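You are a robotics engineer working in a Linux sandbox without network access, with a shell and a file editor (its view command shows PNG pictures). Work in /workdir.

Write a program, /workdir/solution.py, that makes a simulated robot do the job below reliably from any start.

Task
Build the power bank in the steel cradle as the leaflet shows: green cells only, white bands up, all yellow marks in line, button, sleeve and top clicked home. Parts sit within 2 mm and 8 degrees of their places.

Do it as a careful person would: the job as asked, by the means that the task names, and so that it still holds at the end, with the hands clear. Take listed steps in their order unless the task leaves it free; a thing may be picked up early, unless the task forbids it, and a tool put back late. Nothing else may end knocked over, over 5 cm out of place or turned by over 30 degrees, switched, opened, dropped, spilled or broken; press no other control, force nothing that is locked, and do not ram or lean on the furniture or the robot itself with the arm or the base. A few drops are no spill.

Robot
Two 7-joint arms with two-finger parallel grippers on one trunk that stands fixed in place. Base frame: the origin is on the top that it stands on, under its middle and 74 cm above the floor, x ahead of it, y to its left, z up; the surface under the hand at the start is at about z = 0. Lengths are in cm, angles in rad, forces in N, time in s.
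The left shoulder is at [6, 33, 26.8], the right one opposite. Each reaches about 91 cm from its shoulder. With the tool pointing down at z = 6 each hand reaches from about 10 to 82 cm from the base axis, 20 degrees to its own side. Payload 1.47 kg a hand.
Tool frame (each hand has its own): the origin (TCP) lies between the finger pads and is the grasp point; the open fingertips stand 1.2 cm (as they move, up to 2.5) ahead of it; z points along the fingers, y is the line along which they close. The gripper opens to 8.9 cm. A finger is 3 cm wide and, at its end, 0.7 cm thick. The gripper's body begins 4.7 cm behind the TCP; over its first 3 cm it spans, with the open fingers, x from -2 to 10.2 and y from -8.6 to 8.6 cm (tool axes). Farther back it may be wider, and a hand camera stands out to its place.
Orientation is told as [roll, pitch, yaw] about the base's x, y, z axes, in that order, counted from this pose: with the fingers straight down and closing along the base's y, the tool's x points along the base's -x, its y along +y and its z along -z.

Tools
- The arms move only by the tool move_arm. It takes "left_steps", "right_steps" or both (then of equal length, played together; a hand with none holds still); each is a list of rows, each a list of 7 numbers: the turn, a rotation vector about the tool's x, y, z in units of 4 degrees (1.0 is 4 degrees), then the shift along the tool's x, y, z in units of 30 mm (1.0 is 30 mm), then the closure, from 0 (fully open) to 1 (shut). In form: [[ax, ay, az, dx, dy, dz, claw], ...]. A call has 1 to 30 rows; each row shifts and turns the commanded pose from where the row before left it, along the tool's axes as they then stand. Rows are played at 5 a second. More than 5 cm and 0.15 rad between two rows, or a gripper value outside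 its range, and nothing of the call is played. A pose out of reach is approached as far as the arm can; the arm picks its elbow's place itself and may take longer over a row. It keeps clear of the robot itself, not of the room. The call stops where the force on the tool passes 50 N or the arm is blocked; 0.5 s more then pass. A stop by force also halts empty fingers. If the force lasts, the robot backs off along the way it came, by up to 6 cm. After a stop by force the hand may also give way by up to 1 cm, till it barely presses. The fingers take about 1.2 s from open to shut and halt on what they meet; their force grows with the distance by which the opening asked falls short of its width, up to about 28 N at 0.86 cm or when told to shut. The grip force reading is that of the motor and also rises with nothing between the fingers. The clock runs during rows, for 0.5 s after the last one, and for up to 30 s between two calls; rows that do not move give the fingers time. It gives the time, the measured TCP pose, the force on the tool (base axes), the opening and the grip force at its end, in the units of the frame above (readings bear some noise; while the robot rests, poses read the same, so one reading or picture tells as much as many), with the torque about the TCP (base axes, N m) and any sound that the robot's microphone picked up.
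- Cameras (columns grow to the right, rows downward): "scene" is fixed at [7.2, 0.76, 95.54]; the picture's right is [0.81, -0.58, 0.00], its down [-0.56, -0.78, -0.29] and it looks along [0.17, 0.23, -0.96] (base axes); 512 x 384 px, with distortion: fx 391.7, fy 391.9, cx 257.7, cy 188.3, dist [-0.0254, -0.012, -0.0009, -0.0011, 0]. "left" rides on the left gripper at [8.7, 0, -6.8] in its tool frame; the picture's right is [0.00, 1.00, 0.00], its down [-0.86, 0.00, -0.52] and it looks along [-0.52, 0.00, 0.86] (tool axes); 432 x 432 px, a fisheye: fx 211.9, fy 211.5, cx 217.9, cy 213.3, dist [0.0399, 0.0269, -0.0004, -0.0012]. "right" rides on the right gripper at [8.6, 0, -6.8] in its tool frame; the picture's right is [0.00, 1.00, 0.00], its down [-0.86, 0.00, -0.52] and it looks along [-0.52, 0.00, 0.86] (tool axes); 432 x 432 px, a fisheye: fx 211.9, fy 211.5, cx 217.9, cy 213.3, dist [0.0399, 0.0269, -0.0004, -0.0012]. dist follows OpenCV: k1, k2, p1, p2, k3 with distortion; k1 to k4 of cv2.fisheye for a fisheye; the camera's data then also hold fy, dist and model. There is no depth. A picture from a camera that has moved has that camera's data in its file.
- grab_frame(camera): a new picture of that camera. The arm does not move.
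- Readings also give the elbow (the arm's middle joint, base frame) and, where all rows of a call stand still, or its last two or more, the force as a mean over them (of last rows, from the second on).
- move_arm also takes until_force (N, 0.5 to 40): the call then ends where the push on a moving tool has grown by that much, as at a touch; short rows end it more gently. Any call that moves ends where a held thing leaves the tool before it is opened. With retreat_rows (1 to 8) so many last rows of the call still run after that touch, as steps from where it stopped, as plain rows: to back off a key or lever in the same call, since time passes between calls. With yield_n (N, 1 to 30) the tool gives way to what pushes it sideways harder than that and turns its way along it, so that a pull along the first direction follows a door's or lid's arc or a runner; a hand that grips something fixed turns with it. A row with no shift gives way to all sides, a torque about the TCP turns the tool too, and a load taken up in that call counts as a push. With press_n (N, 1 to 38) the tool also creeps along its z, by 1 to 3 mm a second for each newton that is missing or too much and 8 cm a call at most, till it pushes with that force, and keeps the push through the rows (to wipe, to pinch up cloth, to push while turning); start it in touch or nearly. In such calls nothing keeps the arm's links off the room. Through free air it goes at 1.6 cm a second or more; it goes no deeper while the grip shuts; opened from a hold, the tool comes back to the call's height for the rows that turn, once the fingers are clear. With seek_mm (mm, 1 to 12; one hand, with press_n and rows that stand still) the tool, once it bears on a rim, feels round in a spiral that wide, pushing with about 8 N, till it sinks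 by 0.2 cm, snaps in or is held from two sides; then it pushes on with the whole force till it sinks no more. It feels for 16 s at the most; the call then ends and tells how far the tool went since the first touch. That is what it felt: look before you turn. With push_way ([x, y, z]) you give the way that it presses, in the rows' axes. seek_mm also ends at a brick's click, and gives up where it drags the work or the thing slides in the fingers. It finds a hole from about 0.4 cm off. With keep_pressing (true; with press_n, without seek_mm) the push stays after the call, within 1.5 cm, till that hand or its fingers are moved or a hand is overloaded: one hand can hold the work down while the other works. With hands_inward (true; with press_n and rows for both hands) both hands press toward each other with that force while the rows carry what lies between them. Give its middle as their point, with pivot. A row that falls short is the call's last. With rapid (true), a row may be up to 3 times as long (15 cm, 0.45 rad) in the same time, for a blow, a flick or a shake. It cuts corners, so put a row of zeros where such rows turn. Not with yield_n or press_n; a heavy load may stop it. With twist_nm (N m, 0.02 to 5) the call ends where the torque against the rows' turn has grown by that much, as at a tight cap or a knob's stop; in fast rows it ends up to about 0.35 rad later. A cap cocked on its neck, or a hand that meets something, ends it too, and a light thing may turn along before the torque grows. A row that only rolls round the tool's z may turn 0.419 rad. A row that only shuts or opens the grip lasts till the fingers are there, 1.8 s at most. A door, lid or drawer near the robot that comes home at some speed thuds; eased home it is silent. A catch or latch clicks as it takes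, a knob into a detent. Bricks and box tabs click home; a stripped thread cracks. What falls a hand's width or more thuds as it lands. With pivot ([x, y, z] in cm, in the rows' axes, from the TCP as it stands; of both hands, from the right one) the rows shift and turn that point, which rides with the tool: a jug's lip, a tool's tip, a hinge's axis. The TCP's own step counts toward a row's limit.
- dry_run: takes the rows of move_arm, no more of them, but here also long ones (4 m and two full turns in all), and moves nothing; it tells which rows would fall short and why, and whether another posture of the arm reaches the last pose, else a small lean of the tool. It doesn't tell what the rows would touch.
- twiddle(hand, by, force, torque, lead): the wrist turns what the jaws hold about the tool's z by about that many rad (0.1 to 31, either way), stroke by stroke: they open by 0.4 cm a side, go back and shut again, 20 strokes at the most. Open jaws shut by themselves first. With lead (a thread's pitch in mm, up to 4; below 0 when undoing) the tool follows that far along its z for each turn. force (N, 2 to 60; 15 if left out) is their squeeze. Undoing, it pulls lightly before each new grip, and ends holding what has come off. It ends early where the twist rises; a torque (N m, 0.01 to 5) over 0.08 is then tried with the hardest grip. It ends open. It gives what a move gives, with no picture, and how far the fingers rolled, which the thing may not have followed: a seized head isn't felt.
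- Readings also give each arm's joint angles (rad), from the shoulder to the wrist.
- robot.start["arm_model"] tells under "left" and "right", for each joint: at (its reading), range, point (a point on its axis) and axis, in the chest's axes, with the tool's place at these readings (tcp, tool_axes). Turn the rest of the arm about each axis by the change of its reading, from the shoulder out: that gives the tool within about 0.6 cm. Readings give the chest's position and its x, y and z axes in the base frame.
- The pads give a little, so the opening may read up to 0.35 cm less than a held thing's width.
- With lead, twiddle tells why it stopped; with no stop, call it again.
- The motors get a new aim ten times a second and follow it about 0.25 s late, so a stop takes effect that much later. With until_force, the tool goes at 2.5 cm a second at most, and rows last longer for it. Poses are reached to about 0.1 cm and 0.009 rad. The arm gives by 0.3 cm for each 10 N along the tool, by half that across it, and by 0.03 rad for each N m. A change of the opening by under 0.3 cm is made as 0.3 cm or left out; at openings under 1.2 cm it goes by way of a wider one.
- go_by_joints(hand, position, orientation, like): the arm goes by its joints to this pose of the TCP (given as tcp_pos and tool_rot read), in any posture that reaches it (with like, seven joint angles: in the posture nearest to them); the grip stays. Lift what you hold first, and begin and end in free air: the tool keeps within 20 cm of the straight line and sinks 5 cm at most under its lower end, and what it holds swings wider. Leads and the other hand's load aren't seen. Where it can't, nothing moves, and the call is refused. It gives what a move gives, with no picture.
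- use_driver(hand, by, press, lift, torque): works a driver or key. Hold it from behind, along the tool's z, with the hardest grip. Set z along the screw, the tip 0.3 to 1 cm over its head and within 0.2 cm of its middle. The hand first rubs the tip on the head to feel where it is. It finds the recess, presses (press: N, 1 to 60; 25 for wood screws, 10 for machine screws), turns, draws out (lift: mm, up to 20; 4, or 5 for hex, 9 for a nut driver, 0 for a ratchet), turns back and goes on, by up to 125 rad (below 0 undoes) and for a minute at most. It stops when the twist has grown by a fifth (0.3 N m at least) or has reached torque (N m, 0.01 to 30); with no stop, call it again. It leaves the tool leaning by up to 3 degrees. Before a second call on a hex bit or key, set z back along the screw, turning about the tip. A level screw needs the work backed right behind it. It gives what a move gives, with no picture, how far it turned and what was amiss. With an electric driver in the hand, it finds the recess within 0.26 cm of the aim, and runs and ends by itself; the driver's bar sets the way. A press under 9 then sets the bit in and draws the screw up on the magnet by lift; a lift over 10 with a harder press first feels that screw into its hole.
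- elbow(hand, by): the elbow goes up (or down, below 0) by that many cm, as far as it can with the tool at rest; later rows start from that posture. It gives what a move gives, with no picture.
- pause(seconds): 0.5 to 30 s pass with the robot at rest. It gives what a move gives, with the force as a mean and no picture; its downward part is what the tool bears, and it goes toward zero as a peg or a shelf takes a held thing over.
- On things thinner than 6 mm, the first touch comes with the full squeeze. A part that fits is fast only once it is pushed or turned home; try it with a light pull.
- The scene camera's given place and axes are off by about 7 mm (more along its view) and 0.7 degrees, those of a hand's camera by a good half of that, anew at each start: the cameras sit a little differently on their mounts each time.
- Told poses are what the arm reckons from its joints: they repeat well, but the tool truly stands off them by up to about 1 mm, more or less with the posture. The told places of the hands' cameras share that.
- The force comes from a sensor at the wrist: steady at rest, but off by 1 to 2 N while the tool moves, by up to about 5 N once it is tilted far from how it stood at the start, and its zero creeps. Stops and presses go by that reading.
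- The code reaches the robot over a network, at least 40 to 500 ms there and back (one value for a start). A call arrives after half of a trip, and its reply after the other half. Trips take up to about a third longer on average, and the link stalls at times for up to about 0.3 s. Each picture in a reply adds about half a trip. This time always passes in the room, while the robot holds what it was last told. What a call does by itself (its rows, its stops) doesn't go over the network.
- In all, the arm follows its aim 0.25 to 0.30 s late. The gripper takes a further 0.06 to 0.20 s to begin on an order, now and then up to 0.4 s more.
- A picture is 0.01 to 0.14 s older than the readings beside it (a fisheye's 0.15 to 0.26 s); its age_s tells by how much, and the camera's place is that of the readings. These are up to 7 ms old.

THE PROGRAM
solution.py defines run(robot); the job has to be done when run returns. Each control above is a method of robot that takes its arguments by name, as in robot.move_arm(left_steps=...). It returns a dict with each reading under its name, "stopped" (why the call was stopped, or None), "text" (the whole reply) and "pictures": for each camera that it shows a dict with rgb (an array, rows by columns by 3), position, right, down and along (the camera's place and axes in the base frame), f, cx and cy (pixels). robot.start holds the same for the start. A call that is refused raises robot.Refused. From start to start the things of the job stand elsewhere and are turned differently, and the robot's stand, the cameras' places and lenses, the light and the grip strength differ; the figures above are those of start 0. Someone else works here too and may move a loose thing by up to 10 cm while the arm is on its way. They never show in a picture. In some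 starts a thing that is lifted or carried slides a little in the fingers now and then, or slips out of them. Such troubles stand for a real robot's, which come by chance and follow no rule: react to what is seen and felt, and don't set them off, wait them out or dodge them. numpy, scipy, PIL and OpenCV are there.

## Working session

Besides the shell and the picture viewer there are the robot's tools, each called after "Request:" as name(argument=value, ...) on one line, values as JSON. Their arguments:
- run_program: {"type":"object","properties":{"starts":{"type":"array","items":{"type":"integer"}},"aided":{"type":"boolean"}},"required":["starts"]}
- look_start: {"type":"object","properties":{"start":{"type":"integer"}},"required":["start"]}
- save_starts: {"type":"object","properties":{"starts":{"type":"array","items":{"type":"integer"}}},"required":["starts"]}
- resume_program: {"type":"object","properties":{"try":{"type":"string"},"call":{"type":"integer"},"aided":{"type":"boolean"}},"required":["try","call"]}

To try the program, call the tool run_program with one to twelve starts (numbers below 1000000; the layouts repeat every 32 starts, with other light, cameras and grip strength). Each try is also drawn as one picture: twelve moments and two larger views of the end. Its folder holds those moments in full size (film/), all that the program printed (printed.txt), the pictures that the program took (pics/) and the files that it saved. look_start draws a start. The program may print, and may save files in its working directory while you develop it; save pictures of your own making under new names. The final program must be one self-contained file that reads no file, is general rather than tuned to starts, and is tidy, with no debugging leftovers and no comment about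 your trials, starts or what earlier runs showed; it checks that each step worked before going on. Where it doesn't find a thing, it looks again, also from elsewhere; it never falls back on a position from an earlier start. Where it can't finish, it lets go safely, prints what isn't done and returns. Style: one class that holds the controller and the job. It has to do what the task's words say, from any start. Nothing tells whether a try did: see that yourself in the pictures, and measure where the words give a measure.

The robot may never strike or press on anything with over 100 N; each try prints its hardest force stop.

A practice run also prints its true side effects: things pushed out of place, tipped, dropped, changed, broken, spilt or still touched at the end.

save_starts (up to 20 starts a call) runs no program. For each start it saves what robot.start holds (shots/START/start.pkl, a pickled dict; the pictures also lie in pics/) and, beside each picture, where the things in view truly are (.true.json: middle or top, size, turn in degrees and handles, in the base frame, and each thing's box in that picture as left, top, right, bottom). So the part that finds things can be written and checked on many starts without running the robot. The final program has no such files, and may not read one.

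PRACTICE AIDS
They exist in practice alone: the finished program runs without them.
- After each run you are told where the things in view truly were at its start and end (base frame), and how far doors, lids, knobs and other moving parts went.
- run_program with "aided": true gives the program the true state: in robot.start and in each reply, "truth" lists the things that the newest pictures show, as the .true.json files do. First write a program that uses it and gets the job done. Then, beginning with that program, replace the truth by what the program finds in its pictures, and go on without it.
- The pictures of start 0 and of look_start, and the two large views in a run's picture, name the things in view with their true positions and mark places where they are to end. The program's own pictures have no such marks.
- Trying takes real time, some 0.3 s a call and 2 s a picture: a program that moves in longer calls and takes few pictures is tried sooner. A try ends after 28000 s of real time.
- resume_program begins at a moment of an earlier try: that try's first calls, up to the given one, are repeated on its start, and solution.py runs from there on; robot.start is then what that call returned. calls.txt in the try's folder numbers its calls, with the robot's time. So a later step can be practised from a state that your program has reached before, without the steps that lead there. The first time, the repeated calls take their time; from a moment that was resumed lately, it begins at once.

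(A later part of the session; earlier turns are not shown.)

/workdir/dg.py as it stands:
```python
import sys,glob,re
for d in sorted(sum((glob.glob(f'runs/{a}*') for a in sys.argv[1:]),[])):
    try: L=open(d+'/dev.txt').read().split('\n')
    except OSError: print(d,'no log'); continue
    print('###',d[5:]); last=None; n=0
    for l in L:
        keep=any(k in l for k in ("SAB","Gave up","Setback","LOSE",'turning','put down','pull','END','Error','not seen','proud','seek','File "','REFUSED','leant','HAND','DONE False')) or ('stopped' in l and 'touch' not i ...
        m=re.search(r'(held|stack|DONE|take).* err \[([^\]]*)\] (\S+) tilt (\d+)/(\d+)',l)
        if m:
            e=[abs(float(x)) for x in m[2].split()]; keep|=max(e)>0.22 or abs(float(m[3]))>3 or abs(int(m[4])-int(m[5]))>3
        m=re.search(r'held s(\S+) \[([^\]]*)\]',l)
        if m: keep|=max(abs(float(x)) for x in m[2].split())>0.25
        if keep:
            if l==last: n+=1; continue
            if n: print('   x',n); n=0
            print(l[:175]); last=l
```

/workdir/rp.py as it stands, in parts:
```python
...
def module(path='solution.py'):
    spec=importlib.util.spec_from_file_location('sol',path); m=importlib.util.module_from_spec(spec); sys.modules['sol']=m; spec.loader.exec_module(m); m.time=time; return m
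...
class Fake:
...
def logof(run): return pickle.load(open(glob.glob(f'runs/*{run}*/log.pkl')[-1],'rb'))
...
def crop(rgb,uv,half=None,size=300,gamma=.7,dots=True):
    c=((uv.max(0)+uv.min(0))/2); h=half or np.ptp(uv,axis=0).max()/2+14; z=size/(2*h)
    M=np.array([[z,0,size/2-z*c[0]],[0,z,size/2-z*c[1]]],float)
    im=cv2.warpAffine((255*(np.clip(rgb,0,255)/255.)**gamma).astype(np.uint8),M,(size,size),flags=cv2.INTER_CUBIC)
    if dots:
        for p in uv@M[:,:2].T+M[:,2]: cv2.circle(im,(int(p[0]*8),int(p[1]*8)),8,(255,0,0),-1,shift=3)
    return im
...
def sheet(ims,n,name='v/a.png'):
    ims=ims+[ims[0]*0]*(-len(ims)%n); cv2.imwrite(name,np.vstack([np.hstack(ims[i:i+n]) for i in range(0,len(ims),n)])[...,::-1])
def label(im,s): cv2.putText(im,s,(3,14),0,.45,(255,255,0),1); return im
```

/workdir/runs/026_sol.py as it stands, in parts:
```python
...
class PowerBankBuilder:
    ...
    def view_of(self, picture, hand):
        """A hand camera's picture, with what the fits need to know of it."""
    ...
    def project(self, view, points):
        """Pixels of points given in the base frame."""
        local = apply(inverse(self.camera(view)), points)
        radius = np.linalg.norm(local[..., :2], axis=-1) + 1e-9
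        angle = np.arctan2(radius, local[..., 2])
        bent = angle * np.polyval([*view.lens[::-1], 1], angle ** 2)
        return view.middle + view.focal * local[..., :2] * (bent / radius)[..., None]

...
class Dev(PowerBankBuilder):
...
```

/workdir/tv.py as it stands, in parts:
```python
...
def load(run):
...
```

```bash
cd /workdir && python3 dg.py 026_start2029 026_start2033 2>&1 | grep -v REFUSED | cut -c1-170 | awk '!(seen[$0]++ > 2)' | head -90
```

```text
### 026_start2029
[0 t0 p0] LOSE cell [20.04  9.84  3.25] 1 cell err [-3.07 -1.65 -0.05] 0.0 tilt 0/0
[2 t17 p0] HAND left
[22 t78 p5]   turning left shell err [ 0.05 -0.04 -0.  ] 0.6 tilt 0/0 lean -30 -> -30 w 5.0 worth 0.7 room 2.5 q5 0.2 cpu 25.2
[33 t133 p8] LOSE shell [ -3.73 -13.62   1.8 ] 7 shell err [ 0.04 -0.09  0.  ] 1.2 tilt 0/0
Setback: the shell is not where it was.
[45 t187 p11]   turning left shell err [ 0.03 -0.06 -0.  ] 0.0 tilt 0/0 lean 50 -> 50 w 5.0 worth -0.0 room 2.5 q5 0.4 cpu 37.1
[77 t289 p15] LOSE shell [-7.02 10.04  2.26] 0 shell err [-3.23 23.57  0.46] -89.8 tilt 0/0
[79 t290 p16]   put down [-5.91 10.03 11.18] [(array([-6.93, 10.06,  1.8 ]), 0)]
[167 t497 p36] LOSE cell [15.27  9.93  9.89] 0 cell err [ 0.07 -0.2   6.57] 0.0 tilt 0/0
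Setback: the cell slipped out of the fingers.
[176 t529 p38] HAND right
[254 t702 p55]   turning right cell err [ 0.09  0.01 -0.03] 0.0 tilt 90/90 lean 20 -> 20 w 6.5 worth 0.8 room 4.0 q5 0.2 cpu 3.5
[254 t702 p55]   turning left cell err [ 0.09  0.01 -0.03] 0.0 tilt 90/90 lean -20 -> -20 w 6.5 worth 0.5 room 4.0 q5 -0.1 cpu 11.9
[278 t776 p59] LOSE cell [10.9   6.99  0.92] 0 cell err [3.94 1.22 0.01] 0.0 tilt 90/90
[280 t777 p60]   put down [10.8   6.87 10.8 ] [(array([10.75,  6.98,  0.91]), 90), (array([ 0.93, -1.1 ,  5.21]), 0), (array([1.03, 1.1 , 5.21]), 0), (array([-1.17,  1.01
[283 t785 p61]   turning right cell err [-0.35  0.05 -0.03] 0.0 tilt 90/90 lean -20 -> 70 w 1.8 worth 6.1 room 4.0 q5 -0.3 cpu 3.5
[283 t785 p61] == take right cell err [-0.35  0.05 -0.03] 0.0 tilt 90/90 [10.37  7.04  0.88] cost 1.3 room 4.0 tries 0
Setback: the cell is not where it was.
[288 t799 p62]   turning right cell err [ 0.18 -0.04 -0.03] 0.0 tilt 90/90 lean -20 -> 70 w 1.8 worth 6.1 room 4.0 q5 0.1 cpu 2.8
[296 t820 p64] LOSE cell [10.9   6.94  0.88] 4 cell err [ 5.31 -4.86 -0.03] 0.0 tilt 90/90
Setback: the cell is not where it was.
[303 t840 p66]   turning right cell err [ 0.14  0.03 -0.03] 0.0 tilt 90/90 lean 0 -> 0 w 6.5 worth 1.2 room 2.8 q5 -0.3 cpu 6.0
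[303 t840 p66]   turning left cell err [ 0.14  0.03 -0.03] 0.0 tilt 90/90 lean 0 -> 0 w 6.5 worth 1.1 room 2.8 q5 0.0 cpu 13.0
[326 t914 p70] LOSE cell [10.77  7.08  0.93] 0 cell err [ 5.14 -4.84  0.01] 0.0 tilt 90/90
[328 t916 p71]   put down [10.69  7.01 10.54] [(array([10.65,  6.94,  0.91]), 90), (array([ 0.89, -1.1 ,  5.21]), 0), (array([0.98, 1.1 , 5.21]), 0), (array([-1.22,  0.99
[331 t923 p72]   turning right cell err [ 0.17 -0.02 -0.03] 0.0 tilt 90/90 lean -40 -> 50 w 1.8 worth 5.3 room 3.3 q5 1.1 cpu 2.4
[358 t994 p76] LOSE cell [10.72 10.15  3.4 ] 0 cell err [0.07 3.17 2.49] 0.0 tilt 0/90
[360 t995 p77]   put down [12.96 10.34 11.54] [(array([10.77, 10.15,  3.31]), 0), (array([ 0.9 , -1.08,  5.21]), 0), (array([0.99, 1.12, 5.21]), 0), (array([-1.21,  1.01,
[402 t1105 p86] HAND left
[432 t1165 p91]   held s0.69 [-0.   -0.09  0.27] [-0.02  1.61  0.19] cap err [ 0.24 -0.01  0.27] 0.1 tilt 2/1
[436 t1172 p92]   held s0.73 [ 0.01  0.   -0.04] [0.01 0.4  0.05] cap err [0.32 0.05 0.31] 0.4 tilt 0/2
[443 t1205 p92]     move_arm {'press_n': 8, 'seek_mm': 3} tcp [ 0.15 -0.07 10.86] foot 8.05 F [ 1.3 -0.8  6.6] op 4.45 ['the left tool went since the first touch: [-0.16,
Setback: the cap did not go in.
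[450 t1213 p93]   held s0.68 [ 0.01 -0.03 -0.04] [0.01 0.32 0.05] cap err [0.25 0.03 0.31] 0.4 tilt 0/2
[454 t1220 p94]   held s0.71 [ 0.01  0.02 -0.02] [0.01 0.01 0.02] cap err [ 0.25 -0.    0.33] 0.4 tilt 0/2
[460 t1240 p94]     move_arm {'press_n': 8, 'seek_mm': 3} tcp [-0.14 -0.12 10.89] foot 8.14 F [ 0.3 -0.8  2. ] op 4.45 ['the left tool went since the first touch: [-0.27,
Setback: the cap did not go in.
[469 t1262 p94] LOSE cap [10.93  7.13  0.92] 0 cap err [11.27  7.14 -8.14] -31.3 tilt 0/2
[471 t1263 p95]   put down [10.97  7.05 11.15] [(array([10.65,  7.13,  0.81]), 0)]
[494 t1310 p101]   held s0.75 [ 0.06 -0.02  0.34] [ 0.   -0.6  -0.03] cap err [-0.03  0.04 -0.  ] -0.2 tilt 1/1
[494 t1310 p101]   stack [-0.1   0.31] moved [0.   0.32] shell err [-0.07  0.3   0.02] 0.4 tilt 0/0
[498 t1318 p102]   stack [-0.11  0.32] moved [-0.02  0.  ] shell err [-0.08  0.3   0.02] 0.2 tilt 0/0
[510 t1344 p104]   turning left board err [ 0.06  0.06 -0.05] 1.2 tilt 0/0 lean 0 -> 0 w 1.5 worth -1.1 room 1.0 q5 -2.3 cpu 10.9
[510 t1344 p104]   turning NONE right board err [ 0.06  0.06 -0.05] 1.2 tilt 0/0 [-11.65 -13.53   0.75] cpu 2.9
[539 t1435 p108] LOSE board [-6.19 15.04  9.73] 0 board err [ 5.4  28.64  8.93] 25.1 tilt 37/0
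Setback: the board slipped out of the fingers.
[561 t1487 p112] LOSE board [-0.34  9.25  0.75] 1 board err [-0.05  0.03 -0.06] -0.5 tilt 0/180
[568 t1504 p114] LOSE board [-0.37  9.22  0.75] 1 board err [-0.09  0.   -0.06] 179.7 tilt 0/180
[577 t1524 p117] LOSE board [-0.32  9.24  0.75] 1 board err [-0.05  0.01 -0.06] 89.7 tilt 0/180
[584 t1539 p119] LOSE board [-0.15  9.27  0.75] 1 board err [ 0.12  0.04 -0.06] -4.7 tilt 0/180
[597 t1571 p123] LOSE board [-0.25  9.27  0.75] 1 board err [-0.01  0.02 -0.06] -90.2 tilt 0/180
[607 t1599 p126] LOSE board [-0.34  9.26  0.75] 1 board err [-0.05  0.03 -0.06] -0.2 tilt 0/180
[618 t1629 p129] LOSE board [-0.29  9.23  0.75] 1 board err [-0.   -0.01 -0.06] -180.0 tilt 0/180
[624 t1646 p131] LOSE board [-0.31  9.28  0.75] 1 board err [ 0.    0.04 -0.06] -89.8 tilt 0/180
[633 t1672 p134] LOSE board [-0.25  9.23  0.75] 1 board err [ 0.04 -0.02 -0.06] -90.1 tilt 0/180
[639 t1691 p136] LOSE board [-0.36  9.26  0.75] 1 board err [-0.04  0.01 -0.06] 89.7 tilt 0/180
[646 t1709 p138] LOSE board [-0.34  9.26  0.75] 1 board err [-0.03  0.01 -0.06] -90.5 tilt 0/180
[656 t1734 p141] LOSE board [-0.34  9.25  0.75] 1 board err [-0.03  0.   -0.06] -0.0 tilt 0/180
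[670 t1770 p145] LOSE board [-0.3   9.25  0.75] 1 board err [-0.    0.01 -0.06] -90.2 tilt 0/180
[676 t1787 p147] LOSE board [-0.37  9.23  0.75] 1 board err [-0.06  0.   -0.06] 179.8 tilt 0/180
Setback: no board is to be seen.
[683 t1807 p149] LOSE board [-0.35  9.24  0.75] 1 board err [-0.03  0.   -0.06] -0.4 tilt 0/180
[735 t1990 p158] LOSE board [-0.22  9.28  0.75] 2 board err [ 0.09  0.05 -0.06] -90.0 tilt 0/180
[742 t2009 p160] LOSE board [-0.32  9.18  0.75] 1 board err [-0.01 -0.02 -0.06] 179.8 tilt 0/180
[766 t2084 p166] LOSE board [-0.32  9.3   0.75] 1 board err [-0.03  0.05 -0.06] 0.4 tilt 0/180
[781 t2124 p170] LOSE board [-0.35  9.25  0.75] 1 board err [-0.06 -0.   -0.06] 179.8 tilt 0/180
[790 t2148 p173] LOSE board [-0.29  9.29  0.75] 1 board err [ 0.02  0.04 -0.06] -90.0 tilt 0/180
[796 t2165 p175] LOSE board [-0.36  9.26  0.75] 1 board err [-0.06  0.02 -0.06] -0.8 tilt 0/180
[808 t2196 p179] LOSE board [-0.32  9.26  0.75] 1 board err [-0.03  0.01 -0.06] -90.3 tilt 0/180
[817 t2221 p182] LOSE board [-0.28  9.28  0.75] 1 board err [ 0.03  0.02 -0.06] -90.1 tilt 0/180
[827 t2246 p185] LOSE board [-0.37  9.23  0.75] 1 board err [-0.07 -0.02 -0.06] 179.8 tilt 0/180
[837 t2270 p188] LOSE board [-0.35  9.25  0.75] 1 board err [-0.07  0.01 -0.06] -0.4 tilt 0/180
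[840 t2278 p188] HAND right
Setback: no board is to be seen.
[873 t2385 p194] LOSE board [-0.21  9.31  0.75] 1 board err [ 0.12  0.1  -0.06] -89.2 tilt 0/180
[891 t2457 p198] LOSE board [-0.36  9.23  0.75] 1 board err [ 0.08  0.02 -0.06] -0.6 tilt 0/180
[907 t2510 p202] LOSE board [-0.33  9.25  0.75] 1 board err [ 0.12  0.05 -0.06] -90.0 tilt 0/180
[914 t2531 p204] LOSE board [-0.29  9.31  0.75] 1 board err [ 0.17  0.1  -0.06] -90.1 tilt 0/180
[922 t2552 p206] LOSE board [-0.37  9.21  0.75] 1 board err [ 0.13  0.02 -0.06] 89.2 tilt 0/180
[932 t2577 p209] LOSE board [-0.39  9.18  0.75] 1 board err [ 0.1  -0.   -0.06] 180.0 tilt 0/180
[944 t2605 p212] LOSE board [-0.31  9.26  0.75] 1 board err [ 0.16  0.06 -0.06] -89.9 tilt 0/180
[950 t2623 p214] LOSE board [-0.34  9.2   0.75] 1 board err [ 0.13  0.01 -0.06] 89.4 tilt 0/180
[958 t2644 p216] LOSE board [-0.38  9.24  0.75] 1 board err [ 0.1   0.02 -0.06] -0.3 tilt 0/180
Setback: no board is to be seen.
[973 t2691 p220] LOSE board [-0.36  9.21  0.75] 1 board err [ 0.13 -0.   -0.06] 179.7 tilt 0/180
[998 t2776 p225] LOSE board [-0.29  9.28  0.75] 1 board err [ 0.18  0.07 -0.06] -89.6 tilt 0/180
[1023 t2853 p230] LOSE board [-0.33  9.22  0.75] 1 board err [ 0.15  0.03 -0.06] -90.2 tilt 0/180
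[1048 t2929 p237] LOSE board [-0.33  9.2   0.75] 1 board err [ 0.14  0.01 -0.06] 89.4 tilt 0/180
[1063 t2965 p241] LOSE board [-0.34  9.25  0.75] 1 board err [ 0.13  0.05 -0.06] -90.4 tilt 0/180
```

```bash
cd /workdir && python3 dg.py 026_start2021 026_start2024 026_start2040 026_start2047 026_start2028 026_start2037 026_start2039 2>&1 | grep -v "REFUSED\|turning\|HAND\|put down" | cut -c1-150 | awk '!(seen[$0]++ > 2)' | head -70
```

```text
### 026_start2021
[70 t191 p16] LOSE cell [3.56 9.71 3.27] 8 cell err [ 0.    0.04 -0.05] 0.0 tilt 0/0
[265 t734 p54] LOSE board [-12.32   6.68   0.76] 0 board err [-23.21  34.3   -0.04] 91.3 tilt 0/0
[328 t868 p69]   held s0.83 [ 0.   -0.01  0.03] [ 0.   -0.04 -0.01] button err [-0.   -0.08 -0.25] 0.0 tilt 0/1
[348 t920 p71] LOSE sleeve [-10.46 -11.54   2.7 ] 8 sleeve err [7.45 5.21 0.01] -6.0 tilt 0/0
Setback: the sleeve is not where it was.
[383 t1035 p76] LOSE sleeve [-12.34   3.68   2.75] 0 sleeve err [ 5.51 20.42  0.05] -0.9 tilt 0/0
[413 t1096 p84]   stack [-0.02 -0.22] moved [ 0.   -0.32] cap err [ 0.05 -0.29  0.  ] -0.7 tilt 0/0
[478 t1236 p92] END 11 cpu 515 MB 861 mount [0.12 0.35 0.25]
### 026_start2024
[12 t44 p3] LOSE cell [8.69 4.26 3.25] 4 cell err [-0.11  0.04 -0.05] 0.0 tilt 0/0
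[144 t391 p31] LOSE cell [-18.64   3.51   3.23] 0 cell err [-19.71   2.48  -1.98] 0.0 tilt 0/0
[204 t553 p44] LOSE cell [-18.59   6.59   3.25] 0 cell err [-17.57   5.63  -1.96] 0.0 tilt 0/0
[258 t682 p56] LOSE cap [  3.66 -15.93   0.45] 8 cap err [-0.04  0.01  0.  ] -0.2 tilt 0/0
Setback: the cap is not where it was.
[288 t770 p61] LOSE cap [  3.68 -15.9    0.45] 4 cap err [-0.06 -0.    0.  ] -0.0 tilt 0/0
Setback: the cap is not where it was.
[335 t913 p67] LOSE cap [-18.61   3.58   0.48] 0 cap err [-22.38  19.47   0.03] -90.2 tilt 0/0
[351 t946 p71] LOSE cap [-18.71   3.5    0.45] 3 cap err [-0.07  0.02 -0.01] 0.4 tilt 0/0
Setback: the cap is not where it was.
[369 t994 p76] LOSE cap [-18.71   3.54   0.45] 4 cap err [-0.07  0.08 -0.01] 0.5 tilt 0/0
[413 t1089 p85] == take left board err [-0.28  0.14 -0.05] 0.8 tilt 0/0 [ 15.91 -27.42   0.75] cost 5.3 room 0.9 tries 0
[440 t1172 p89] LOSE board [ 14.27 -23.65   0.75] 0 board err [-1.83  4.02 -0.04] -29.2 tilt 0/0
[640 t1574 p119] END 11 cpu 710 MB 882 mount [-0.5   0.03  0.88]
### 026_start2028
[379 t831 p75] END 11 cpu 356 MB 863 mount [-0.18 -0.32  0.34]
### 026_start2037
[382 t848 p74] END 11 cpu 329 MB 871 mount [ 0.12  0.12 -0.43]
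### 026_start2039
[137 t381 p30] LOSE cell [-12.94  -8.5    3.27] 0 cell err [-15.21  -0.63  -0.03] 0.0 tilt 0/0
[168 t443 p38] LOSE board [  9.37 -13.87   0.75] 8 board err [-0.11  0.   -0.05] 0.2 tilt 0/0
[407 t942 p82] END 11 cpu 437 MB 915 mount [-0.12  0.01 -0.59]
### 026_start2040
[19 t64 p5] LOSE cell [ 10.72 -14.89   3.25] 5 cell err [-0.04  0.04 -0.05] 0.0 tilt 0/0
[217 t575 p43] == pull left cap err [-0.  -0.1 -0. ] 0.3 tilt 0/0 [ -1.24 -17.6    0.45] cost 2.5 room 1.2 [5. 0. 0.]
[228 t633 p44] LOSE cap [ -1.3  -17.55   0.45] 8 cap err [-0.06 -0.06  0.  ] 0.3 tilt 0/0
[231 t636 p45]   pulled [(array([ -1.04, -12.7 ,   0.8 ]), 0)]
[261 t739 p50] LOSE cap [-9.55  9.4   0.46] 0 cap err [-8.49 22.    0.01] 0.1 tilt 0/0
[299 t817 p59] == pull left board err [-0.09  0.02 -0.05] 0.2 tilt 0/0 [  6.86 -29.47   0.75] cost 2.3 room 1.3 [-1.91 -4.62  0.  ]
[309 t868 p60] LOSE board [  6.9  -29.47   0.75] 8 board err [-0.05  0.02 -0.05] 0.4 tilt 0/0
[312 t872 p61]   pulled [(array([ 11.45, -31.29,   0.8 ]), 0)]
[344 t969 p66] LOSE board [ 14.63 -26.53   0.75] 0 board err [ 3.2   4.74 -0.05] 30.4 tilt 0/0
[376 t1032 p72] LOSE board [ 14.6  -19.52   9.93] 0 board err [-0.16  7.02  9.13] 15.7 tilt 1/0
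Setback: the board slipped out of the fingers.
[547 t1411 p100] LOSE top [-12.59   6.36   0.57] 0 top err [ 7.69 17.38 -0.04] 0.7 tilt 0/0
[595 t1498 p109] END 11 cpu 762 MB 853 mount [0.02 0.2  0.57]
### 026_start2047
[250 t669 p50] LOSE cap [-12.52  -8.08   0.48] 0 cap err [-37.24  11.92   0.03] -29.9 tilt 0/0
[263 t700 p54] LOSE cap [-12.4   -8.17   0.45] 3 cap err [-1.82 -5.64  0.  ] -0.2 tilt 0/0
[431 t1069 p87] LOSE top [-12.52   6.87   0.56] 0 top err [-9.94 -3.16 -0.03] 0.2 tilt 0/0
[480 t1167 p96] END 11 cpu 488 MB 859 mount [-0.07  0.23 -0.68]
```

```bash
cd /workdir && python3 dg.py 026_start2033 2>&1 | grep -v REFUSED | cut -c1-170 | awk '!(seen[$0]++ > 2)' | head -40; grep Setback runs/026_start2047/dev.txt;  awk -F'[][ ]' '{ if ($2>=400 && $2<=540) print }' runs/026_start2029/dev.txt | grep -v "route\|Setback" | cut -c1-190
```

```text
### 026_start2033
[5 t15 p1] HAND left
[214 t503 p47]   turning left board err [-0.12 -0.06 -0.05] 0.2 tilt 0/0 lean -10 -> -10 w 1.5 worth -1.6 room 1.6 q5 2.5 cpu 34.1
[214 t503 p47]   turning right board err [-0.12 -0.06 -0.05] 0.2 tilt 0/0 lean -10 -> -10 w 1.5 worth -3.5 room -0.0 q5 -0.4 cpu 5.5
[238 t585 p51] LOSE board [0.52 8.25 9.99] 0 board err [-11.79  21.13   9.18] -47.1 tilt 44/0
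Setback: the board slipped out of the fingers.
[261 t644 p56] LOSE board [ 3.36 13.55  0.75] 1 board err [-0.04 -0.19 -0.05] 89.7 tilt 0/180
[273 t677 p60] LOSE board [ 3.41 13.6   0.75] 1 board err [-0.09 -0.15 -0.05] 89.3 tilt 0/180
[279 t693 p62] LOSE board [ 3.48 13.64  0.75] 1 board err [-0.08 -0.11 -0.05] 90.1 tilt 0/180
[291 t728 p65] LOSE board [ 3.56 13.56  0.75] 1 board err [ 0.   -0.2  -0.05] -0.9 tilt 0/180
[300 t753 p68] LOSE board [ 3.56 13.63  0.75] 1 board err [ 0.   -0.13 -0.05] 90.0 tilt 0/180
[309 t780 p71] LOSE board [ 3.49 13.61  0.75] 1 board err [-0.07 -0.15 -0.05] 89.9 tilt 0/180
[323 t818 p75] LOSE board [ 3.49 13.62  0.75] 1 board err [-0.05 -0.14 -0.05] -89.7 tilt 0/180
[332 t844 p78] LOSE board [ 3.51 13.62  0.75] 1 board err [-0.05 -0.15 -0.05] -0.1 tilt 0/180
[339 t863 p80] LOSE board [ 3.53 13.59  0.75] 1 board err [-0.04 -0.18 -0.05] 89.2 tilt 0/180
[353 t899 p84] LOSE board [ 3.53 13.62  0.75] 1 board err [-0.04 -0.14 -0.05] -90.7 tilt 0/180
[362 t925 p87] LOSE board [ 3.51 13.63  0.75] 1 board err [-0.05 -0.14 -0.05] 89.9 tilt 0/180
[369 t942 p89] LOSE board [ 3.5  13.63  0.75] 1 board err [-0.07 -0.14 -0.05] 89.1 tilt 0/180
Setback: no board is to be seen.
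[393 t1003 p96] LOSE board [ 3.51 13.62  0.75] 2 board err [-0.05 -0.15 -0.05] -90.2 tilt 0/180
[422 t1085 p102] LOSE board [ 3.55 13.65  0.75] 2 board err [ 0.05 -0.09 -0.05] 0.4 tilt 0/180
[444 t1136 p107] LOSE board [ 3.52 13.59  0.75] 1 board err [-0.01 -0.14 -0.05] 89.5 tilt 0/180
[454 t1165 p110] LOSE board [ 3.53 13.62  0.75] 1 board err [-0.07 -0.12 -0.05] 89.6 tilt 0/180
[460 t1180 p112] LOSE board [ 3.53 13.55  0.75] 1 board err [-0.07 -0.21 -0.05] 89.7 tilt 0/180
[467 t1199 p114] LOSE board [ 3.49 13.59  0.75] 1 board err [-0.08 -0.16 -0.05] -179.9 tilt 0/180
[477 t1225 p117] LOSE board [ 3.52 13.64  0.75] 1 board err [-0.02 -0.11 -0.05] 89.6 tilt 0/180
[484 t1244 p119] LOSE board [ 3.48 13.59  0.75] 1 board err [-0.05 -0.15 -0.05] 89.4 tilt 0/180
[490 t1258 p121] LOSE board [ 3.45 13.59  0.75] 1 board err [-0.08 -0.17 -0.05] 89.6 tilt 0/180
[512 t1314 p127] LOSE board [ 3.54 13.65  0.75] 1 board err [-0.02 -0.13 -0.05] -90.0 tilt 0/180
[518 t1331 p129] LOSE board [ 3.47 13.6   0.75] 1 board err [-0.11 -0.18 -0.05] 89.8 tilt 0/180
[524 t1345 p131] LOSE board [ 3.54 13.57  0.75] 1 board err [-0.01 -0.21 -0.05] -0.7 tilt 0/180
[526 t1351 p131] HAND right
Setback: no board is to be seen.
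   x 1
[592 t1683 p143] HAND left
Setback: no board is to be seen.
Gave up: the board could not be put in. Not done: board, button, sleeve, top.
[593 t1684 p143] HAND right
[593 t1684 p143] END 7 cpu 990 MB 857 mount [-0.13  0.01  0.12]
Setback: the cap is not where it was.
[402 t1105 p86] HAND left
[402 t1105 p86] == take left cap err [ 0.14 -0.15 -0.  ] 0.1 tilt 0/0 [  8.21 -19.59   0.45] cost 4.4 room 2.9 tries 2
[421 t1144 p90]   held s0.59 [ 0.02  0.09 -0.02] [ 0.   -0.12 -0.19] cap err [-0.01 -0.04  0.02] 0.1 tilt 0/0
[423 t1154 p90] REFUSED go_by_joints it found no way there; nothing moved [ 1.95 -0.53 -0.62  2.84  1.93 -0.49 -2.18] [ 1.51 -0.31 -0.38  2.84  1.39 -0.02 -2.04]
[432 t1165 p91]   held s0.69 [-0.   -0.09  0.27] [-0.02  1.61  0.19] cap err [ 0.24 -0.01  0.27] 0.1 tilt 2/1
[432 t1165 p91]   stack [-0.11  0.01] moved [-0.09  0.01] shell err [0.   0.02 0.02] 0.8 tilt 0/0
[436 t1172 p92]   held s0.73 [ 0.01  0.   -0.04] [0.01 0.4  0.05] cap err [0.32 0.05 0.31] 0.4 tilt 0/2
[436 t1172 p92]   stack [-0.08 -0.01] moved [ 0.01 -0.03] shell err [ 0.01 -0.01  0.01] 0.6 tilt 0/0
[438 t1179 p92]     move_arm  tcp [-0.03  0.11 11.48] foot 8.67 F [ 0.1 -1.1  1.4] op 4.45 ['stopped in row 5 (left hand): touch']
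[439 t1181 p92]     move_arm  tcp [-0.02  0.03 10.91] foot 8.10 F [-0.1 -1.   0.9] op 4.45 ['stopped in row 7 (left hand): touch']
[440 t1183 p92]     move_arm  tcp [-0.04  0.08 10.9 ] foot 8.09 F [-0.1 -1.6  1.1] op 4.45 ['stopped in row 4 (left hand): touch']
[441 t1185 p92]     move_arm {'press_n': 8} tcp [-0.    0.08 10.87] foot 8.06 F [-0.4 -1.6  6.4] op 4.45 []
[442 t1187 p92]     move_arm {'press_n': 1.5} tcp [-0.    0.   10.89] foot 8.08 F [-0.1 -1.2  2.7] op 4.45 []
[443 t1205 p92]     move_arm {'press_n': 8, 'seek_mm': 3} tcp [ 0.15 -0.07 10.86] foot 8.05 F [ 1.3 -0.8  6.6] op 4.45 ['the left tool went since the first touch: [-0.16, -0.15, -0.02]']
[444 t1207 p92]     move_arm {'press_n': 1.5} tcp [ 0.15 -0.23 10.91] foot 8.10 F [ 0.4 -0.8  1.1] op 4.45 []
[450 t1213 p93]   held s0.68 [ 0.01 -0.03 -0.04] [0.01 0.32 0.05] cap err [0.25 0.03 0.31] 0.4 tilt 0/2
[450 t1213 p93]   stack [-0.11 -0.02] moved [-0.06  0.  ] shell err [-0.05 -0.01  0.02] 1.1 tilt 0/0
[454 t1220 p94]   held s0.71 [ 0.01  0.02 -0.02] [0.01 0.01 0.02] cap err [ 0.25 -0.    0.33] 0.4 tilt 0/2
[454 t1220 p94]   stack [-0.11 -0.03] moved [-0.02 -0.01] shell err [-0.07 -0.02  0.02] 0.9 tilt 0/0
[456 t1226 p94]     move_arm  tcp [-0.07  0.03 11.51] foot 8.76 F [ 0.1 -0.7  0.8] op 4.45 ['stopped in row 5 (left hand): touch']
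[457 t1228 p94]     move_arm  tcp [-0.14  0.   11.51] foot 8.76 F [ 0.1 -0.7  1.5] op 4.45 ['stopped in row 3 (left hand): touch']
[458 t1230 p94]     move_arm {'press_n': 8} tcp [-0.08  0.14 11.49] foot 8.74 F [-0.8 -1.5  6.9] op 4.45 []
[459 t1232 p94]     move_arm {'press_n': 1.5} tcp [-0.1  -0.06 11.53] foot 8.78 F [ 0.1 -0.6  0.7] op 4.45 []
[460 t1240 p94]     move_arm {'press_n': 8, 'seek_mm': 3} tcp [-0.14 -0.12 10.89] foot 8.14 F [ 0.3 -0.8  2. ] op 4.45 ['the left tool went since the first touch: [-0.27, 0.11, -0.58]', 'sto
[461 t1242 p94]     move_arm {'press_n': 1.5} tcp [-0.12 -0.11 10.9 ] foot 8.15 F [ 0.3 -0.8  1.2] op 4.45 []
[465 t1255 p94]     move_arm  tcp [10.96  7.1   3.21] foot 0.46 F [ 0.  -0.6  0.8] op 4.45 ['stopped in row 8 (left hand): touch']
[466 t1256 p94]     move_arm  tcp [10.96  7.11  3.21] foot 0.46 F [-0.2 -0.6  0.9] op 4.45 ['stopped in row 3 (left hand): touch']
[469 t1262 p94] LOSE cap [10.93  7.13  0.92] 0 cap err [11.27  7.14 -8.14] -31.3 tilt 0/2
[471 t1263 p95]   put down [10.97  7.05 11.15] [(array([10.65,  7.13,  0.81]), 0)]
[474 t1271 p96] look_for 40 True [ 2.67  7.1  21.02] lack [] n 5 cpu 3.8
[474 t1271 p96] == take left cap err [-0.    0.01 -0.01] -0.3 tilt 0/0 [10.66  7.13  0.45] cost 0.9 room 4.0 tries 2
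[488 t1301 p100]   held s0.66 [ 0.01  0.03 -0.03] [-0.02 -0.42  0.26] cap err [ 0.03 -0.04  0.02] 0.3 tilt 1/0
[494 t1310 p101]   held s0.75 [ 0.06 -0.02  0.34] [ 0.   -0.6  -0.03] cap err [-0.03  0.04 -0.  ] -0.2 tilt 1/1
[494 t1310 p101]   stack [-0.1   0.31] moved [0.   0.32] shell err [-0.07  0.3   0.02] 0.4 tilt 0/0
[498 t1318 p102]   held s0.78 [ 0.02 -0.02 -0.03] [-0.01  0.21  0.1 ] cap err [0.01 0.07 0.04] -0.7 tilt 0/2
[498 t1318 p102]   stack [-0.11  0.32] moved [-0.02  0.  ] shell err [-0.08  0.3   0.02] 0.2 tilt 0/0
[500 t1325 p102]     move_arm  tcp [-0.14  0.1  11.2 ] foot 8.38 F [ 0.2 -0.2  0.7] op 4.45 ['stopped in row 7 (left hand): touch']
[501 t1327 p102]     move_arm  tcp [-0.06  0.13 10.63] foot 7.81 F [-0.2 -0.9  1.5] op 4.45 ['stopped in row 7 (left hand): touch']
[502 t1328 p102]     move_arm  tcp [-0.05  0.14 10.64] foot 7.82 F [-0.4 -0.3  1.4] op 4.45 ['stopped in row 3 (left hand): touch']
[507 t1334 p103]   stack [-0.09 -0.01] moved [ 0.03 -0.32] shell err [-0.06 -0.12  0.02] 0.1 tilt 0/0
[507 t1334 p103]   DONE True cap err [-0.06 -0.09  0.  ] -0.7 tilt 0/0 sup 0.70 [ 0.02 -0.    0.04 -0.01  0.01  0.  ] fill 0.36 1.00
[510 t1344 p104] look_for 4 True [-13.34  -5.62  15.01] lack [] n 4 cpu 5.5
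[510 t1344 p104]   turning left board err [ 0.06  0.06 -0.05] 1.2 tilt 0/0 lean 0 -> 0 w 1.5 worth -1.1 room 1.0 q5 -2.3 cpu 10.9
[510 t1344 p104]   turning NONE right board err [ 0.06  0.06 -0.05] 1.2 tilt 0/0 [-11.65 -13.53   0.75] cpu 2.9
[510 t1344 p104] == take left board err [ 0.06  0.06 -0.05] 1.2 tilt 0/0 [-11.65 -13.53   0.75] cost 5.7 room 1.0 tries 0
[534 t1413 p108]   held s0.79 [-0.   -0.04 -0.01] [0.01 0.06 0.17] board err [-0.04  0.06 -0.04] -0.1 tilt 0/0
[538 t1432 p108]     go_by_joints  tcp [-5.8  13.87 12.42] foot 9.02 F [ 0.4 -1.5  0.9] op 0.0 ['stopped (left hand): the held thing left the tool']
[539 t1435 p108] LOSE board [-6.19 15.04  9.73] 0 board err [ 5.4  28.64  8.93] 25.1 tilt 37/0
```

```bash
cd /workdir && cat > tmp_n.py <<'E'
from rp import *
m=module(); ims=[]
for run,mount,ns in (('026_start2029',None,(111,112,113,114,116,117,119,122,123,126,129,131)),('026_start2033',(-0.13,0.01,0.12),(55,56,59,60,62,65))):
  start,log=logof(run); j=m.Dev(Fake(start,log,0)); j.mounts['left']=[d for d in pickle.load(open(f'runs/{run}/dumps.pkl','rb')) if d['hand']=='left'][-1]['mount']
  n=0
  for c,a,r in log:
    if r: j.state.update(r)
    if c=='grab_frame':
        n+=1
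        t=[t for t in r['truth'] if t['name']=='blue charge board']
        if t and n in ns:
            v=j.view_of(r['pictures']['left'],'left')
            uv=j.project(v,np.array(t[0]['centre'])+np.array([[2.3,2.3,0],[-2.3,2.3,0],[2.3,-2.3,0],[-2.3,-2.3,0]]))
            ims.append(label(crop(v.rgb,uv,size=240,dots=False,gamma=.6),'p%d'%n)); last=t[0]
  print(last); del log
sheet(ims,6)
E
python3 tmp_n.py; grep -h "turning.* board" runs/02[256]_*/dev.txt | grep -v NONE | cut -c1-150
```

```text
{'name': 'blue charge board', 'centre': [41.8, 27.3, 0.8], 'size': [3.8, 3.8, 1.5], 'yaw': 104.0, 'tilt': 180, 'foot_top_z': [0.0, 1.5]}
{'name': 'blue charge board', 'centre': [46.3, 43.5, 0.8], 'size': [3.8, 3.8, 1.5], 'yaw': 18.0, 'tilt': 180, 'foot_top_z': [0.0, 1.5]}
[346 t776 p72]   turning right board err [-0.11  0.15 -0.05] 0.0 tilt 0/0 lean 0 -> 0 w 1.5 worth -0.4 room 1.0 q5 -0.8 cpu 6.6
[345 t766 p59]   turning left board err [ 0.18  0.16 -0.05] -0.3 tilt 0/0 lean -10 -> -10 w 2.6 worth 0.6 room 2.8 q5 0.6 cpu 2.4
[372 t826 p62]   turning left board err [ 0.03 -0.   -0.05] 0.3 tilt 0/0 lean 30 -> 30 w 2.6 worth 0.7 room 1.3 q5 -0.3 cpu 1.1
[235 t638 p50]   turning left board err [ 0.06  0.07 -0.05] 1.0 tilt 0/0 lean 20 -> 20 w 2.6 worth 0.2 room 1.3 q5 -0.6 cpu 31.2
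[413 t1089 p85]   turning left board err [-0.28  0.14 -0.05] 0.8 tilt 0/0 lean -10 -> -10 w 1.5 worth -2.0 room 0.9 q5 2.6 cpu 14.2
[413 t1089 p85]   turning right board err [-0.28  0.14 -0.05] 0.8 tilt 0/0 lean 0 -> 0 w 1.5 worth -2.8 room -0.1 q5 -0.3 cpu 11.9
[510 t1344 p104]   turning left board err [ 0.06  0.06 -0.05] 1.2 tilt 0/0 lean 0 -> 0 w 1.5 worth -1.1 room 1.0 q5 -2.3 cpu 10.9
[214 t503 p47]   turning left board err [-0.12 -0.06 -0.05] 0.2 tilt 0/0 lean -10 -> -10 w 1.5 worth -1.6 room 1.6 q5 2.5 cpu 34.1
[214 t503 p47]   turning right board err [-0.12 -0.06 -0.05] 0.2 tilt 0/0 lean -10 -> -10 w 1.5 worth -3.5 room -0.0 q5 -0.4 cpu 5.5
[299 t817 p59]   turning left board err [-0.09  0.02 -0.05] 0.2 tilt 0/0 lean 70 -> 70 w 1.5 worth -4.4 room -0.2 q5 0.7 cpu 17.9
[299 t817 p59]   turning right board err [-0.09  0.02 -0.05] 0.2 tilt 0/0 lean 70 -> 70 w 1.5 worth -4.5 room -0.3 q5 1.0 cpu 10.2
[316 t888 p62]   turning left board err [-0.01 -0.03 -0.05] 0.4 tilt 0/0 lean 10 -> 10 w 2.6 worth -1.6 room 0.0 q5 -0.4 cpu 21.2
[316 t888 p62]   turning right board err [-0.01 -0.03 -0.05] 0.4 tilt 0/0 lean 65 -> 65 w 1.5 worth -1.7 room 2.0 q5 1.0 cpu 22.7
```

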